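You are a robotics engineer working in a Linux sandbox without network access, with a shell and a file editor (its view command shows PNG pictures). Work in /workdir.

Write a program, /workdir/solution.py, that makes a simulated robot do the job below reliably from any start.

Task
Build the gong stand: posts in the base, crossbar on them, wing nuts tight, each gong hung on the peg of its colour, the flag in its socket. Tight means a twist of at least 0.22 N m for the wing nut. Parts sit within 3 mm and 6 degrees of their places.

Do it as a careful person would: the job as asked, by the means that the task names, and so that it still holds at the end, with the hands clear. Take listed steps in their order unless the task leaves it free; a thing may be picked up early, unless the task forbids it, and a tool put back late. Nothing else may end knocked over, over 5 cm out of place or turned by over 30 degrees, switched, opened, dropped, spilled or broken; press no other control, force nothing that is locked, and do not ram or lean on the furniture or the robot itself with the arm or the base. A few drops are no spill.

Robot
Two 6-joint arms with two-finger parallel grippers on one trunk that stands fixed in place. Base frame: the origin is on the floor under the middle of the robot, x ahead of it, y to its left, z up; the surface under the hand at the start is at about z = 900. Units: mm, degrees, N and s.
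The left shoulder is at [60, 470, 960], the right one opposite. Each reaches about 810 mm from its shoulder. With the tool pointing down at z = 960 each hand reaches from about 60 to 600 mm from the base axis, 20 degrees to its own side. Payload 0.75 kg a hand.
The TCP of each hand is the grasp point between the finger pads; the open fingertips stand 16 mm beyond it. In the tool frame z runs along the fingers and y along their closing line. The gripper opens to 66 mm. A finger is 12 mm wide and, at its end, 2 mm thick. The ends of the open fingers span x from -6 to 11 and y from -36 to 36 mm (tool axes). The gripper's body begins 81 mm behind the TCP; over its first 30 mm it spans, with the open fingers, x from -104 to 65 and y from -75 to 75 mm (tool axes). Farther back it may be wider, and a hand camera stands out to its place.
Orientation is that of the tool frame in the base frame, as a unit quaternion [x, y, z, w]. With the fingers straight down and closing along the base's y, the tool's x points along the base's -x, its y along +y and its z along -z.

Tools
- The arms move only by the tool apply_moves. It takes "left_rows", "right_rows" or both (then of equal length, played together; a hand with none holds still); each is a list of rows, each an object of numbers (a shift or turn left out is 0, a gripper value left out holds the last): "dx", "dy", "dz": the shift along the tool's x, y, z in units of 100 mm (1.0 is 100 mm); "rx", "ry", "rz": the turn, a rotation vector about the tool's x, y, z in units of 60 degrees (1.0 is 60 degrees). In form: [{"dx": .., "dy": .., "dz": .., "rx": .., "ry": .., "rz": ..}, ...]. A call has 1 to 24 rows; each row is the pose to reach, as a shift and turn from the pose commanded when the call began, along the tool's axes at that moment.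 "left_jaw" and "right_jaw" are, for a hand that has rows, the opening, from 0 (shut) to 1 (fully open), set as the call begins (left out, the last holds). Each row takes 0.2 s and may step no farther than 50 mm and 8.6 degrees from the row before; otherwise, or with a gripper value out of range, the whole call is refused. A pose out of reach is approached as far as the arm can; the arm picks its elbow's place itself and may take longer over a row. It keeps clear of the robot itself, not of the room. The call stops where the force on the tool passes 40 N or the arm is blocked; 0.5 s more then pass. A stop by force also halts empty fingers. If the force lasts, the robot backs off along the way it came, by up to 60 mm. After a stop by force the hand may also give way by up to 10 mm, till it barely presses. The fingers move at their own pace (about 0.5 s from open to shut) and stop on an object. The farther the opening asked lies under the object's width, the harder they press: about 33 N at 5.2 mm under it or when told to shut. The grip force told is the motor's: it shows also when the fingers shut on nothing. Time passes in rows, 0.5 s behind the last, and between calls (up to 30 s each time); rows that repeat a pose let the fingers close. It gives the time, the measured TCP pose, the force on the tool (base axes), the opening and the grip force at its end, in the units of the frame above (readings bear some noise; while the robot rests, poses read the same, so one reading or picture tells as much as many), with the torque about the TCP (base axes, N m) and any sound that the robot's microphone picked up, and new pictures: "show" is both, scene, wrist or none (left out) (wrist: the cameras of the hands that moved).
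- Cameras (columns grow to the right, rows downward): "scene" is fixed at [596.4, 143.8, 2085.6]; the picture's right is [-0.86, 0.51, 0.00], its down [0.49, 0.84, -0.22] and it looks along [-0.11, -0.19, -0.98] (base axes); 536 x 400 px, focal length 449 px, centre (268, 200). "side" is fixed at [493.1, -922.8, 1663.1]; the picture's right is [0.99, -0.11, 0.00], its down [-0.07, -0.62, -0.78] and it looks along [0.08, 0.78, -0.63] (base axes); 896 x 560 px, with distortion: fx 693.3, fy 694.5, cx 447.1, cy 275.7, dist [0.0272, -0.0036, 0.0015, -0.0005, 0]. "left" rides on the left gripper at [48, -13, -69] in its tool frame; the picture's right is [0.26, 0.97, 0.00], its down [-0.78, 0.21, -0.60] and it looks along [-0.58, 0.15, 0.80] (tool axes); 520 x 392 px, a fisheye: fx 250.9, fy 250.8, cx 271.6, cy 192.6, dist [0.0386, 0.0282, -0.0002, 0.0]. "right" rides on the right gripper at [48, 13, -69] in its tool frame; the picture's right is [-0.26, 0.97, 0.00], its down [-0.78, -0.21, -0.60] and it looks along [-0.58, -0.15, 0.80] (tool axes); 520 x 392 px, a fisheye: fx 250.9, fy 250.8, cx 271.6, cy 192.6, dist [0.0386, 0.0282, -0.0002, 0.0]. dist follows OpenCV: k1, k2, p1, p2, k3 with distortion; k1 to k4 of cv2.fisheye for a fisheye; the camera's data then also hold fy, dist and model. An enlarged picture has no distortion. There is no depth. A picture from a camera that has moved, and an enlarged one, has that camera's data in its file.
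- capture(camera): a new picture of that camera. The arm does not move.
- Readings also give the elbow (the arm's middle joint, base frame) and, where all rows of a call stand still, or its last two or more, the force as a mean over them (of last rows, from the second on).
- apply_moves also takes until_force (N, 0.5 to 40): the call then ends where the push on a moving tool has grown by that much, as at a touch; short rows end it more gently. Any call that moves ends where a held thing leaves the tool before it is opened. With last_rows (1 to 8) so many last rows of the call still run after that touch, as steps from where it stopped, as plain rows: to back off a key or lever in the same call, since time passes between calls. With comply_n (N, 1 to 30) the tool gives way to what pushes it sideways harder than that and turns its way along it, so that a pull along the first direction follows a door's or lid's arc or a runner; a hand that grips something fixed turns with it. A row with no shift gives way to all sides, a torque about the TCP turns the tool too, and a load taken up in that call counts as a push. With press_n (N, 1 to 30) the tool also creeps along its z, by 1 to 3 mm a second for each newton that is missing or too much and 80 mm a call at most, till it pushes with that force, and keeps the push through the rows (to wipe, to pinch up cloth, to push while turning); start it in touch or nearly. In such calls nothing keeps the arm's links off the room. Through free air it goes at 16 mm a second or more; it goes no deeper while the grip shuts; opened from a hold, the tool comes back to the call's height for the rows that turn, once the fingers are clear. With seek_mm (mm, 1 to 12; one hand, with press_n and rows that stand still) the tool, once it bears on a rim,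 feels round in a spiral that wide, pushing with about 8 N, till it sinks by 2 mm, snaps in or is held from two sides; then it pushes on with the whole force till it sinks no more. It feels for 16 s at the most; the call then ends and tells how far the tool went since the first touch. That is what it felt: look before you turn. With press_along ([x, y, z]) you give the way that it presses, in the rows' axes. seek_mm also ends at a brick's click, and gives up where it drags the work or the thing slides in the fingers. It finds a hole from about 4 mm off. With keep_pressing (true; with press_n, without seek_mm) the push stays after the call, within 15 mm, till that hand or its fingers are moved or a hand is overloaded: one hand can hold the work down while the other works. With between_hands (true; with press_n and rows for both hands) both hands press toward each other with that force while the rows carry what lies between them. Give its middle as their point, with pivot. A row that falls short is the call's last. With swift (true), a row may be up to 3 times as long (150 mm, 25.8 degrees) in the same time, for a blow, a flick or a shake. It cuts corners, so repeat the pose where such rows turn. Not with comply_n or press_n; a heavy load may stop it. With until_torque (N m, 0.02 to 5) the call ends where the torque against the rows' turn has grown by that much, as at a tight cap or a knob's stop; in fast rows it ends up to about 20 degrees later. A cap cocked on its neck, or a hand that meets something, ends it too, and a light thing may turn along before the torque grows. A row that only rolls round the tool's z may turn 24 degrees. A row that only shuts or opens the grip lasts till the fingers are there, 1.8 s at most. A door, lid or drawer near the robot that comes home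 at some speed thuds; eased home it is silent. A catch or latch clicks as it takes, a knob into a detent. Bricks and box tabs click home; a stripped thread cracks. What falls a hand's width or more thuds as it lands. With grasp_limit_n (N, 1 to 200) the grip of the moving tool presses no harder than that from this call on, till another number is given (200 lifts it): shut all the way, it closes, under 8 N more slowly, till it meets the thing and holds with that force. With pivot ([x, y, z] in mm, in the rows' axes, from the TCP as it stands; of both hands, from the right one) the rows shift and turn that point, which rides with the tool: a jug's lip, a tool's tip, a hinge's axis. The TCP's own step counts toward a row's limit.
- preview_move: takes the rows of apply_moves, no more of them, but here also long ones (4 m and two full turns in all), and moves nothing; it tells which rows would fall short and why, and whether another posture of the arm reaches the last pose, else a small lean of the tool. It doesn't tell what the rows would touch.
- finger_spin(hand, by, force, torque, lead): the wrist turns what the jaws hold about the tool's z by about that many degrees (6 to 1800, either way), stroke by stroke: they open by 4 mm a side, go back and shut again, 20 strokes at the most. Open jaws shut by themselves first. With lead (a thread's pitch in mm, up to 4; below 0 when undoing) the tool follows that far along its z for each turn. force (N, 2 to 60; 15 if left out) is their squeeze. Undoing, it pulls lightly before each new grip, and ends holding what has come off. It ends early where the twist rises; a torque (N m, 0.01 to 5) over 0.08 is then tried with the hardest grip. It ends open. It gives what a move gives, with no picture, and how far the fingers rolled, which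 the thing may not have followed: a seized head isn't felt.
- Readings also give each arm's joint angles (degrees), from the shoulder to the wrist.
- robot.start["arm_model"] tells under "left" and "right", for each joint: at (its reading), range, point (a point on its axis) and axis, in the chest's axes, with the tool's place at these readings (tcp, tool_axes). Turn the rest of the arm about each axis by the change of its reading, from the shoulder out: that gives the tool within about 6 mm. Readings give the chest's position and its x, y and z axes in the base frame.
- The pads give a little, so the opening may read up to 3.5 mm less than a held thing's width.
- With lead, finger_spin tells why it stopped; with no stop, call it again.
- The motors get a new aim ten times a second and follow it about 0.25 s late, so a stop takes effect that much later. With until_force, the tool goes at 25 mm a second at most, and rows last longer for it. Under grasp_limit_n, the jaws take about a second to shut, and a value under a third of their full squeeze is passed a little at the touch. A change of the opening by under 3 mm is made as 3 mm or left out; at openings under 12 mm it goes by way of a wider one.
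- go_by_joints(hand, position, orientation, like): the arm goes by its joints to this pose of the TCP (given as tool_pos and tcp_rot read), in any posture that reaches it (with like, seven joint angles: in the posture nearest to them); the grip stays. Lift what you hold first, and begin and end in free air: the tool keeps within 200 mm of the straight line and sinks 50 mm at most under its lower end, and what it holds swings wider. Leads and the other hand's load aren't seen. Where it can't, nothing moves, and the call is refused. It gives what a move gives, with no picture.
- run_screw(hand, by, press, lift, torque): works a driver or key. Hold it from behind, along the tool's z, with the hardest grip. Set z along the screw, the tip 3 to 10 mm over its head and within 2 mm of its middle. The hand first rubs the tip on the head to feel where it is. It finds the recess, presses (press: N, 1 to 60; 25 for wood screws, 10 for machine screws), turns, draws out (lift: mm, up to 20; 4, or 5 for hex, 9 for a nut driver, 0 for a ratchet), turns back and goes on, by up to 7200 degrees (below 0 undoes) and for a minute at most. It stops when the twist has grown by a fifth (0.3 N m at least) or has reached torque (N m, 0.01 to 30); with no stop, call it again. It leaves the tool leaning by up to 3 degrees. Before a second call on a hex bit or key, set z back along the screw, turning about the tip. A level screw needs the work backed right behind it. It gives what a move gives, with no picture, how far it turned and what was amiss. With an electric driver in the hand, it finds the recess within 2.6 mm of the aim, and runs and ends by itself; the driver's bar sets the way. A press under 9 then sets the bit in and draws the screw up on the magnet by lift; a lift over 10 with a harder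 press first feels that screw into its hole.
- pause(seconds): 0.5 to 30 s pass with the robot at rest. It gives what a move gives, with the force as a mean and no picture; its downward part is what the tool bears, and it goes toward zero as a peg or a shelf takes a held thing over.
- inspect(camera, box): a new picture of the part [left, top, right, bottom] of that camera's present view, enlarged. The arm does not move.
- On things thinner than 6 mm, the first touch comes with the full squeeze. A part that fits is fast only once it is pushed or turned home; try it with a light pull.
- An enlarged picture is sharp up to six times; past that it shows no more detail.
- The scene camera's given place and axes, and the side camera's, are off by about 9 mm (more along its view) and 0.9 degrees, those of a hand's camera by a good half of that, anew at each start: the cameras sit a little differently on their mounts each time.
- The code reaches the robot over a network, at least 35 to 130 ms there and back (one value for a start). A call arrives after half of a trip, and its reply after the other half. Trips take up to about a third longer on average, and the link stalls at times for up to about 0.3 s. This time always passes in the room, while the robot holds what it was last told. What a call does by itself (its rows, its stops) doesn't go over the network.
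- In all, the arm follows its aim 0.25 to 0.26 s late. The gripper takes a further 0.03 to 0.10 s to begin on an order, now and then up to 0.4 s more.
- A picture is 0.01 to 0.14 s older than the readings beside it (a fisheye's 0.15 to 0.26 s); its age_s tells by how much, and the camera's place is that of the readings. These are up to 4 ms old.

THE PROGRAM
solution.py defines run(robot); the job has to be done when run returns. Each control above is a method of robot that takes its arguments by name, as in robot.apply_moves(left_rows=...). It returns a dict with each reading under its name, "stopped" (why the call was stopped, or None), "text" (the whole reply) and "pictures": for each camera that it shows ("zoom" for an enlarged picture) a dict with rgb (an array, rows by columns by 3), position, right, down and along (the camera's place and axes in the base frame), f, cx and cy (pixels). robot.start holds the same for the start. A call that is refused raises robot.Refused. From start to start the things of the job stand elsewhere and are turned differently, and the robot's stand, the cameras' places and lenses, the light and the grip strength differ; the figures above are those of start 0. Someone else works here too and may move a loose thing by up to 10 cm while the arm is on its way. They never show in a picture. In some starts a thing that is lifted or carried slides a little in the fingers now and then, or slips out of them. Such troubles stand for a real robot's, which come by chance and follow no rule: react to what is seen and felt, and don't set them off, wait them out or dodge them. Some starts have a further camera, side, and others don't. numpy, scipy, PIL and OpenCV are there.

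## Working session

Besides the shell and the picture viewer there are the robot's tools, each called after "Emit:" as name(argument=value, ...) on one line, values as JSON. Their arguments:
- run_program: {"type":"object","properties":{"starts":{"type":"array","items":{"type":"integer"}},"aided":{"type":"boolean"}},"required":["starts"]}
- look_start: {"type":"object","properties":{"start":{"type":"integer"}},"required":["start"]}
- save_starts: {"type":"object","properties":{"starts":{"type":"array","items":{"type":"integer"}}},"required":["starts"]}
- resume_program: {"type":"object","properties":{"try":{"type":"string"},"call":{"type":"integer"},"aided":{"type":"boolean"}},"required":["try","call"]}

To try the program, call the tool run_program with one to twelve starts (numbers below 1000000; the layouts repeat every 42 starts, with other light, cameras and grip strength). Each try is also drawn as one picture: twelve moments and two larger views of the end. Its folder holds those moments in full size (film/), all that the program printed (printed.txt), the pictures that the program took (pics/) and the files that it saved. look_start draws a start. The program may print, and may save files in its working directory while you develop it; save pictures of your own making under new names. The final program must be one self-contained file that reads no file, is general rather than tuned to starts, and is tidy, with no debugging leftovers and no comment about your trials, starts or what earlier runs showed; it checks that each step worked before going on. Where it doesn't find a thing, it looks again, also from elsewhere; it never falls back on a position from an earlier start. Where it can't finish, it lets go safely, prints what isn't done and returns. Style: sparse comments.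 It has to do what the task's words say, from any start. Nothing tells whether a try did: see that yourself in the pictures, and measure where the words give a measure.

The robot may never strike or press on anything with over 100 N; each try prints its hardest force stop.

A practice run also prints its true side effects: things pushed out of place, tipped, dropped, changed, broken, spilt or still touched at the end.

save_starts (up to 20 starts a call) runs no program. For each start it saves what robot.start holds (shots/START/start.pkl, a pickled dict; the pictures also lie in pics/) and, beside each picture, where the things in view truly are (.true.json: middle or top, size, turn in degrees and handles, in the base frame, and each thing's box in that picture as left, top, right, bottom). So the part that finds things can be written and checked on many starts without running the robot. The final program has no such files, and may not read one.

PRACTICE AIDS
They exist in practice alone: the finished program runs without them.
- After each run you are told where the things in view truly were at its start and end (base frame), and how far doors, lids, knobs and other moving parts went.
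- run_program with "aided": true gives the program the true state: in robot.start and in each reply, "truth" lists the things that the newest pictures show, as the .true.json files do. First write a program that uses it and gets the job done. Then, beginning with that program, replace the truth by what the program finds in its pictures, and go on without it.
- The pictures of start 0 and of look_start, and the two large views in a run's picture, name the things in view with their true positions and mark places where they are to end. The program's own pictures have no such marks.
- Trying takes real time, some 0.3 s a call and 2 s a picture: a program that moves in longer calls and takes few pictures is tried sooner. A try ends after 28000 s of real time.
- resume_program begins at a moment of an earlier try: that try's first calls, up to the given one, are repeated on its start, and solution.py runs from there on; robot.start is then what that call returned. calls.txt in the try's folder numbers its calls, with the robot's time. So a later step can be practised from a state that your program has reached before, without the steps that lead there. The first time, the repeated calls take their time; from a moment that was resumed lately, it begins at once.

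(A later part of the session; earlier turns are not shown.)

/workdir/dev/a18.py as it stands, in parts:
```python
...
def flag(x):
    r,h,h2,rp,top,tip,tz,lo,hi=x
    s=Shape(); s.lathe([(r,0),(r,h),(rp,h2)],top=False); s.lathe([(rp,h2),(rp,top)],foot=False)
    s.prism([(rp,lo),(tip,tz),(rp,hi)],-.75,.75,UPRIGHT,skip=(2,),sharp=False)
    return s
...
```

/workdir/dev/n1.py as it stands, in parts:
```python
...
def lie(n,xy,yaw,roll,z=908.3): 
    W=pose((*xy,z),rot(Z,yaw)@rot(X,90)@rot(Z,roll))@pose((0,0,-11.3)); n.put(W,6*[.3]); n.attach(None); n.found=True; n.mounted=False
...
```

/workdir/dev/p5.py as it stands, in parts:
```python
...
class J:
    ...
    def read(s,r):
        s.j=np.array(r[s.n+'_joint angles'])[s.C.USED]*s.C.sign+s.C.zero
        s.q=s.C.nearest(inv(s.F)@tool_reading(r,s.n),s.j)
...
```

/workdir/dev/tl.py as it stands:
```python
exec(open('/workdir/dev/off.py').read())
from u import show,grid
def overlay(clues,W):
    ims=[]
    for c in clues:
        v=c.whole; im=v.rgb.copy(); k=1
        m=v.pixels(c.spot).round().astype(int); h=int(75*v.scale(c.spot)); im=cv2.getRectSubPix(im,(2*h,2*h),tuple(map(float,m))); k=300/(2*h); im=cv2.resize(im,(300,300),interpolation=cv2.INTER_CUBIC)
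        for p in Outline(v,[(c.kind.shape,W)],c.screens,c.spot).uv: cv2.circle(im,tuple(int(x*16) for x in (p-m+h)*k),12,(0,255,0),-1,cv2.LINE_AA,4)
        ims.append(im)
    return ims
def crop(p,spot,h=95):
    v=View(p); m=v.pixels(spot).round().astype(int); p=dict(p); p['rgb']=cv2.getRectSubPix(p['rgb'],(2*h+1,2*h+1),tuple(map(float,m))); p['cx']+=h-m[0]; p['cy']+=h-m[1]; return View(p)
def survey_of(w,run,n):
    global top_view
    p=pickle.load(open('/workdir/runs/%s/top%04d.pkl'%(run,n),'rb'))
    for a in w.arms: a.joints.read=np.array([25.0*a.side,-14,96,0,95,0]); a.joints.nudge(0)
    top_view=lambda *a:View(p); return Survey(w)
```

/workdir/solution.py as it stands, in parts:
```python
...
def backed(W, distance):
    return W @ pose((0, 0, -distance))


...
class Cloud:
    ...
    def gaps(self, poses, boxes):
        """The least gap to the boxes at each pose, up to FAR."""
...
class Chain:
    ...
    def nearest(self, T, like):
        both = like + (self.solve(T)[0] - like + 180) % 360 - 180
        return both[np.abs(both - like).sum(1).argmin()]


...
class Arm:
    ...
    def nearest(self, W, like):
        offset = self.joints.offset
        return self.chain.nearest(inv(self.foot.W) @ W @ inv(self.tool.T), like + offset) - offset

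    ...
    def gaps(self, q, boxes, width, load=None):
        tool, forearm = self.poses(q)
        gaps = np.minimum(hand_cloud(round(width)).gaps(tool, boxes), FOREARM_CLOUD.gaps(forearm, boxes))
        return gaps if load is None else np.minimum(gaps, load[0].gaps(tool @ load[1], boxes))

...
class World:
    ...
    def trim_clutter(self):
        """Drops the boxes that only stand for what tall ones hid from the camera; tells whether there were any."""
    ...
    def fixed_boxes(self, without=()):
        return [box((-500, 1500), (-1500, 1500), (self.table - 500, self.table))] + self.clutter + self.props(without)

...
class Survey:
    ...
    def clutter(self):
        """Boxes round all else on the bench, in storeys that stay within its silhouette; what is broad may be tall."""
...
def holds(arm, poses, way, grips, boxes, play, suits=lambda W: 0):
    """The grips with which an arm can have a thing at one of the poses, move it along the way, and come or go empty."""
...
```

```bash
cd /workdir/dev; export OMP_NUM_THREADS=1 OPENBLAS_NUM_THREADS=1 PYTHONPATH=.:$PYTHONPATH; sed -n '/^# Rows of z/,/^class Chain/p' ../solution.py | head -75; cat > v4.py <<'E'
exec(open('/workdir/dev/n1.py').read().split("if __name__")[0])
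run='049_start36'; w0=ck(run,'0'); cl=w0.first.clutter(); del w0
w=ck(run,'4'); w.clutter=cl; w.trim_clutter(); n=[n for n in w.nuts if not n.mounted][0]
lie(n,(629,-430),8,0,908.5); print(n.W[:3,:3].round(2)); a=w.right
tall=[b for b in w.clutter if b[1][2]>60]; low=[b for b in w.clutter if b[1][2]<=60]
for h in holds(a,[n.W],35*Z,n.grips,w.fixed_boxes([n])[:1],6):
    G=lambda B:round(float(min(a.gaps(a.nearest(backed(n.W@h.grip.T,k),h.q),B,h.grip.width+6)[0] for k in (0,40))))
    W=n.W@h.grip.T
    print(round(h.cost),round(h.grip.width),W[:3,2].round(2),W[:3,0].round(1),'tall',G(tall),'low',G(low),'flag',G(w.flag.boxes),'holder',G(w.post_holder.boxes))
E
python3 v4.py
```

```text
# Rows of z, least and most x, inner and outer y of a finger
FINGER = np.array([(16, -.3, 9.4, 0, 2.6), (-25, -14.8, 17.8, 3.8, 20), (-43, -21, 31, 5, 30),
                   (-60, -27, 35, 6, 33), (-80, -27, 35, 7, 33)])
FINGER_LEVELS = np.array([16, 12.5, 9, 5, 1, -4, -10, -17, -25, -34, -43, -52, -61, -70, -80])


def finger_section(z):
    return [np.interp(-z, -FINGER[:, 0], FINGER[:, k]) for k in range(1, 5)]


def hand_boxes(width):
    boxes = list(HAND)
    for front, back in zip(FINGER_LEVELS[::2], FINGER_LEVELS[2::2]):
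        x0, x1, _, outer = finger_section(.3 * front + .7 * back)
        y = width / 2 + np.array([finger_section(front)[2], outer])
        boxes += [box((x0, x1), y, (back, front)), box((x0, x1), -y[::-1], (back, front))]
    return boxes


@functools.lru_cache(None)
def hand_cloud(width):
    points = [skin(HAND, 13)]
    for z in FINGER_LEVELS:
        x0, x1, inner, outer = finger_section(z)
        for side in (-1, 1):
            points.append(box_points(np.linspace(x0, x1, 4 if z > -20 else 6),
                                     side * (width / 2 + np.linspace(inner, outer, 2 if z > 0 else 3)), [z]))
    points = np.vstack(points)
    return Cloud(points, np.interp(points[:, 2], (-80, -25, 12, 16), (5, 2, 0, -.8)))


# ---------------------------------------------------------------- arm kinematics

def turns(axis, degrees):
    c, s = np.cos(np.radians(degrees)), np.sin(np.radians(degrees))
    i, j = (axis + 1) % 3, (axis + 2) % 3
    R = np.zeros(np.shape(degrees) + (3, 3))
    R[..., axis, axis], R[..., i, i], R[..., j, j], R[..., j, i], R[..., i, j] = 1, c, c, s, -s
    return R


def tool_reading(reply, name):
    return pose(reply[name + "_tool_pos"], Rotation.from_quat(reply[name + "_tcp_rot"]).as_matrix())


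class Chain:
[[ 0.99 -0.    0.14]
 [ 0.14  0.   -0.99]
 [ 0.    1.    0.  ]]
32 35 [ 0.21  0.03 -0.98] [ 0.1 -1.   0. ] tall -7 low 15 flag 3 holder 15
32 35 [ 0.21  0.03 -0.98] [-0.1  1.  -0. ] tall -8 low 15 flag 3 holder 15
36 23 [ 0.26  0.04 -0.97] [-1.  -0.1 -0.3] tall -16 low 15 flag 1 holder 15
39 23 [ 0.5   0.07 -0.87] [-0.9 -0.1 -0.5] tall 11 low 15 flag -5 holder 11
44 23 [ 0.7   0.1  -0.71] [0.7 0.1 0.7] tall 15 low 15 flag -5 holder -1
47 23 [ 0.7   0.1  -0.71] [-0.7 -0.1 -0.7] tall 15 low 15 flag -4 holder 1
53 29 [ 0.45  0.22 -0.87] [0.8 0.4 0.5] tall 15 low 15 flag -1 holder 10
53 29 [ 0.49 -0.09 -0.87] [ 0.9 -0.2  0.5] tall 15 low 15 flag -5 holder 11
54 29 [ 0.23  0.11 -0.97] [0.9 0.4 0.3] tall 7 low 15 flag -4 holder 13
54 29 [ 0.25 -0.04 -0.97] [-1.   0.2 -0.3] tall -9 low 15 flag -5 holder 15
54 29 [ 0.23  0.11 -0.97] [-0.9 -0.4 -0.3] tall -16 low 15 flag -4 holder 15
54 29 [ 0.25 -0.04 -0.97] [ 1.  -0.2  0.3] tall 0 low 15 flag 10 holder 15
55 29 [ 0.64  0.31 -0.71] [0.6 0.3 0.7] tall 15 low 15 flag -4 holder 9
55 29 [ 0.7  -0.12 -0.71] [ 0.7 -0.1  0.7] tall 15 low 15 flag -5 holder 0
57 29 [ 0.45  0.22 -0.87] [-0.8 -0.4 -0.5] tall 12 low 15 flag -1 holder 10
57 29 [ 0.49 -0.09 -0.87] [-0.9  0.2 -0.5] tall 6 low 15 flag -5 holder 13
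60 29 [ 0.64  0.31 -0.71] [-0.6 -0.3 -0.7] tall 15 low 15 flag -5 holder 10
61 29 [ 0.7  -0.12 -0.71] [-0.7  0.1 -0.7] tall 15 low 15 flag -6 holder -4
61 23 [ 0.3  -0.26 -0.92] [0.9 0.2 0.2] tall 5 low 15 flag -6 holder 6
61 23 [ 0.3  -0.26 -0.92] [-0.9 -0.2 -0.2] tall -17 low 15 flag -5 holder 9
62 23 [ 0.21  0.33 -0.92] [1.  0.1 0.2] tall 11 low 15 flag 12 holder 15
62 23 [ 0.21  0.33 -0.92] [-1.  -0.1 -0.2] tall 3 low 15 flag 13 holder 15
```

```bash
cd /workdir; wc -l src/*.py; diff -rq src src_bak_046
```

```text
   131 src/s00_geom.py
   110 src/s10_shape.py
   102 src/s15_parts.py
   212 src/s20_view.py
    95 src/s25_space.py
    71 src/s30_chain.py
   124 src/s35_world.py
   323 src/s40_arm.py
   139 src/s45_kinds.py
   205 src/s50_scene.py
   261 src/s55_survey.py
   110 src/s57_hunt.py
   511 src/s60_handle.py
   199 src/s70_join.py
   119 src/s75_nuts.py
   282 src/s80_job.py
  2994 total
Files src/s45_kinds.py and src_bak_046/s45_kinds.py differ
Files src/s50_scene.py and src_bak_046/s50_scene.py differ
Files src/s55_survey.py and src_bak_046/s55_survey.py differ
Files src/s60_handle.py and src_bak_046/s60_handle.py differ
Files src/s80_job.py and src_bak_046/s80_job.py differ
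```

```bash
cd /workdir; diff -r src_bak_046 src; cat src/s45_kinds.py
```

```text
diff -r src_bak_046/s45_kinds.py src/s45_kinds.py
123c123
<         self.name, self.kind, self.found, self.mounted = name, kind, False, False
---
>         self.name, self.kind, self.found, self.studied, self.mounted = name, kind, False, False, False
diff -r src_bak_046/s50_scene.py src/s50_scene.py
82,83c82,83
<         """How far points lie within the part of the bench that is worked on."""
<         return -(points[..., :2] @ self.rim[:, :2].T + self.rim[:, 2]).max(-1)
---
>         """How far points lie within each of the bench's edges, and last, how far short of the stand's back."""
>         return -points[..., :2] @ self.rim[:, :2].T - self.rim[:, 2]
88c88
<         chances = np.exp(np.minimum((points[..., :2] @ self.rim[:, :2].T + self.rim[:, 2]) / spread, 1.5))
---
>         chances = np.exp(np.minimum(-self.inland(points) / spread, 1.5))
diff -r src_bak_046/s55_survey.py src/s55_survey.py
252,253c252,253
<         broad, maybe = cv2.dilate(cv2.morphologyEx(odd, cv2.MORPH_OPEN, disc(91)), disc(9)), odd | own | 1 - bench
<         boxes, floors = [], (0, 25, 62, 110, 170)
---
>         broad = cv2.dilate(cv2.erode(odd | 1 - bench, disc(91)) & cv2.dilate(self.bench, disc(31)), disc(99))
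>         maybe, boxes, floors = odd | own | 1 - bench, [], (0, 25, 62, 110, 170)
diff -r src_bak_046/s60_handle.py src/s60_handle.py
148c148
<     cost, joints = (spot[:, 2] - world.table) / 60 + np.maximum(80 - world.inland(spot), 0) / 15, []
---
>     cost, joints = (spot[:, 2] - world.table) / 60 + np.maximum(80 - world.inland(spot).min(1), 0) / 15, []
170c170
<     room = np.min([box_distance(at(inv(T), spots), half) for T, half in boxes[1:]] + [world.inland(spots) - 15], 0)
---
>     room = np.min([box_distance(at(inv(T), spots), half) for T, half in boxes[1:]] + [*world.inland(spots).T - 15], 0)
368,369c368,369
<     free = (thing.kind.cloud.gaps(sweep, boxes).reshape(-1, 4).min(1) > need) & (
<         world.inland(ends) > min(world.inland(thing.centre) + 5, 25))
---
>     free = thing.kind.cloud.gaps(sweep, boxes).reshape(-1, 4).min(1) > need
>     free &= (world.inland(ends) > np.minimum(world.inland(thing.centre) + 5, 35)).all(1)
371,372c371
<     cost = (np.maximum(60 - world.inland(ends), 0) - room.clip(max=120)) / 3
<     cost -= thing.kind.cloud.gaps(sweep[:, -1], boxes)
---
>     cost = 40 * world.peril(thing, ends) - room.clip(max=120) / 3 - thing.kind.cloud.gaps(sweep[:, -1], boxes)
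481c480
<     if thing.parent is None:
---
>     if thing.parent is None and thing.studied:
diff -r src_bak_046/s80_job.py src/s80_job.py
89c89
<             thing.mounted = False
---
>             thing.studied, thing.mounted = True, False
# ---------------------------------------------------------------- kinds of things and their grips

Grip = collections.namedtuple("Grip", "T width cost yields skims", defaults=(0.0, 5.0, False))
PLAY = 12


def grips_about(point, closing, ahead, width, leans, cost=0.0, depth=11.0, yields=5.0):
    """Tool poses that pinch a point, from the way ahead leaned about the closing line."""
    grips = []
    for lean, flip in itertools.product(leans, (1, -1)):
        R = frame(rot(closing, lean) @ ahead, flip * closing)
        grips.append(Grip(pose(point - R @ (4.5, 0, depth), R), width, cost, yields))
    return grips


def skimming_grips(point, closing, down, width, beyond, cost):
    """Grips for a thing that lies flat: the fingertips go only so far beyond the point."""
    grips = []
    for lean in range(-45, 46, 15):
        corner = np.abs(rot(Z, lean)[0]) @ (2, 4.9, 0)
        grips += grips_about(point + (beyond - corner) * down, closing, down, width, [lean], cost + abs(lean) / 5, 14)
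    return [grip._replace(skims=True) for grip in grips]


class Kind:
    """Its looks, its room, its grips and the ways it can rest, each as a turn about its x axis."""

    def __init__(self, shape, boxes, grips=(), rests=(0,), paint="odd", rolls=False, colours=("white",)):
        self.shape, self.boxes, self.paint, self.rolls, self.colours = shape, boxes, paint, rolls, colours
        self.points = skin(boxes, 6 if max(half.max() for _, half in boxes) < 80 else 10)
        self.cloud = Cloud(self.points, 0)
        self.centre = (self.points.min(0) + self.points.max(0)) / 2
        self.grips = [g for g in grips if hand_cloud(round(g.width + 6)).gaps(g.T, boxes)[0] > 0
                      and hand_cloud(round(g.width + PLAY)).gaps(backed(g.T, 52), boxes)[0] > 13]
        self.size, self.volume = norm(np.ptp(self.points, axis=0)), sum(8e-6 * half.prod() for _, half in boxes)
        turned = [pose(-R @ self.centre, R) for R in turns(0, np.array(rests))]
        self.rests = [shifted(T, -Z * at(T, self.points)[:, 2].min()) for T in turned]

    def apart(self, points, W):
        """How far points lie outside the thing in a pose."""
        return np.min([box_distance(at(inv(W @ T), points), half) for T, half in self.boxes], 0).max()


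def post_kind():
    grips = []
    for closing in (X, Y):
        for z, cost in ((45, 4), (65, 0), (85, 1), (102, 3)):
            grips += grips_about(z * Z, closing, -Z, 16, range(-135, 136, 15), cost, 9)
        for z, side in itertools.product((65, 90), (1, -1)):
            grips += skimming_grips(z * Z, closing, side * np.cross(Z, closing), 16, 6.5, 10)
    return Kind(post_shape(), [box((-8, 8), (-8, 8), (0, 112)), box((-3, 3), (-3, 3), (112, 138))], grips,
                (90, 0))


def bar_kind():
    boxes, grips = [box((-150, 150), (-9, 9), (0, 14)), box((-8, 8), (-8, 8), (14, 27.5))], []
    for x in PEGS:
        boxes += [box((x - 6.5, x + 6.5), (-20, -9), (.5, 13.5)), box((x - 4, x + 4), (-35, -20), (3, 11))]
    for x in (8, -33.5, 47):
        grips += grips_about(np.array([x, 0, 7.5]), Y, -Z, 18, range(-40, 41, 10), abs(x) / 4, 12.5)
        grips += grips_about(np.array([x, 0, 5.8]), Y, -Z, 18, range(-20, 21, 10), abs(x) / 4 - 8, 12.5)
    for x in (-33.5, 19, 47):
        for ahead in (Y, -Y):
            grips += grips_about(np.array([x, 0, 7]), Z, ahead, 14, range(-45, 46, 15), abs(x) / 8, 10)
    return Kind(bar_shape(), boxes, grips, (0, -90))


def nut_kind():
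    boxes = [box((-8.5, 8.5), (-8.5, 8.5), (0, 12)), box((-17.5, 17.5), (-2, 2), (6, 22.5))]
    grips = [grip for roll, depth in itertools.product((0, -12, 12, -24, 24), (10, 13)) for grip in
             grips_about(18 * Z, rot(Z, roll) @ X, -Z, 35, range(-150, 151, 15), abs(roll) + 4 * (depth - 10), depth)]
    for ahead, roll, skew_ in itertools.product((Y, -Y), (0, -18, 18), (0, -18, 18)):
        R, cost = rot(X, roll) @ rot(Y, skew_), 30 + abs(roll) + abs(skew_)
        grips += grips_about(11.5 * Z, R @ Z, R @ ahead, 23 + abs(skew_) / 3, range(-45, 46, 15), cost, 13.5, 19)
    for roll in (0, -20, 20):
        grips += grips_about(7 * Z, rot(Z, roll) @ Y, -Z, 17, range(-135, 136, 15), 12 + abs(roll), 12)
    grips += skimming_grips(18 * Z, X, rot(X, 60) @ Z, 35, 2.8, 20)
    return Kind(nut_shape(), boxes, grips, (90, 0, 180, 120), rolls=True)


def gong_kind(colour):
    w = GONG_WIDTH[colour]
    top = w + 33
    boxes = [box((-w / 2, w / 2), (-2, 2), (0, w)), box((-10, 10), (-2, 2), (w, top))]
    across = [*range(-135, -44, 15), *range(45, 136, 15)]
    grips = (grips_about((top - 7) * Z, X, -Z, 20, range(-90, 91, 15), 0)
             + grips_about((w + 8) * Z, X, -Z, 20, across, 1)
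             + grips_about((top - 12) * Z, X, -Z, 20, across, 30, 15)
             + grips_about(w / 2 * Z, X, -Z, w, across, 1))
    for down in (Y, -Y):
        grips += skimming_grips(.6 * w * Z, X, down, w, 1.1, 40) + skimming_grips((w + 9) * Z, X, down, 20, 1.1, 43)
    for z, cost in ((w / 2, 40), (w + 3, 43), (top - 6, 43)):
        grips += grips_about(z * Z, Y, -Z, 4, range(0, 360, 15), cost, 11, 3)
    return Kind(gong_shape(colour), boxes, grips, (90,), colours=(colour,))


def flag_kind():
    boxes = [box((-6, 6), (-6, 6), (0, 44)), box((-2, 2), (-2, 2), (44, 75)), box((2, 20), (-1, 1), (50, 75)),
             box((20, 36), (-1, 1), (56, 68))]
    grips = []
    for turn in range(0, 180, 15):
        grips += grips_about(32 * Z, rot(Z, turn) @ X, -Z, 12, range(-105, 106, 15))
    for turn in (-9, 0, 9, 171, 180, 189):
        grips += skimming_grips(30 * Z, rot(Z, turn) @ X, rot(Z, turn) @ Y, 12, 4, 10)
    return Kind(flag_shape(), boxes, grips, (90, -90), rolls=True, colours=("white", "red"))


def base_kind():
    boxes = [box((-150, 150), (-40, 40), (0, 8))] + [box((x - 14, x + 14), (-14, 14), (8, 34)) for x in (-SPAN, SPAN)]
    return Kind(base_shape(), boxes, paint="dark")


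def holder_kind(sx, sy, sz):
    return Kind(holder_shape(sx, sy, sz), [box((-sx / 2, sx / 2), (-sy / 2, sy / 2), (0, sz))], paint="wood")


Place = collections.namedtuple("Place", "parent T tips within")


class Thing(Frame):
    def __init__(self, beliefs, name, kind):
        super().__init__(beliefs, pose(R=rot(Z, -90)), 6 * [0])
        self.name, self.kind, self.found, self.studied, self.mounted = name, kind, False, False, False
        self.home, self.place, self.grips, self.fumbled = None, None, kind.grips, 0

    @property
    def centre(self):
        return at(self.W, self.kind.centre)

    @property
    def boxes(self):
        return placed_boxes(self.kind.boxes, self.W)

    def shun(self, grip):
        self.grips = [other._replace(cost=other.cost + 15) if other is grip else other for other in self.grips]

    def in_place(self):
        parent, T, tips, within = self.place
        return np.linalg.norm(at(self.W, tips) - at(parent.W @ T, tips), axis=1).max() < within
```

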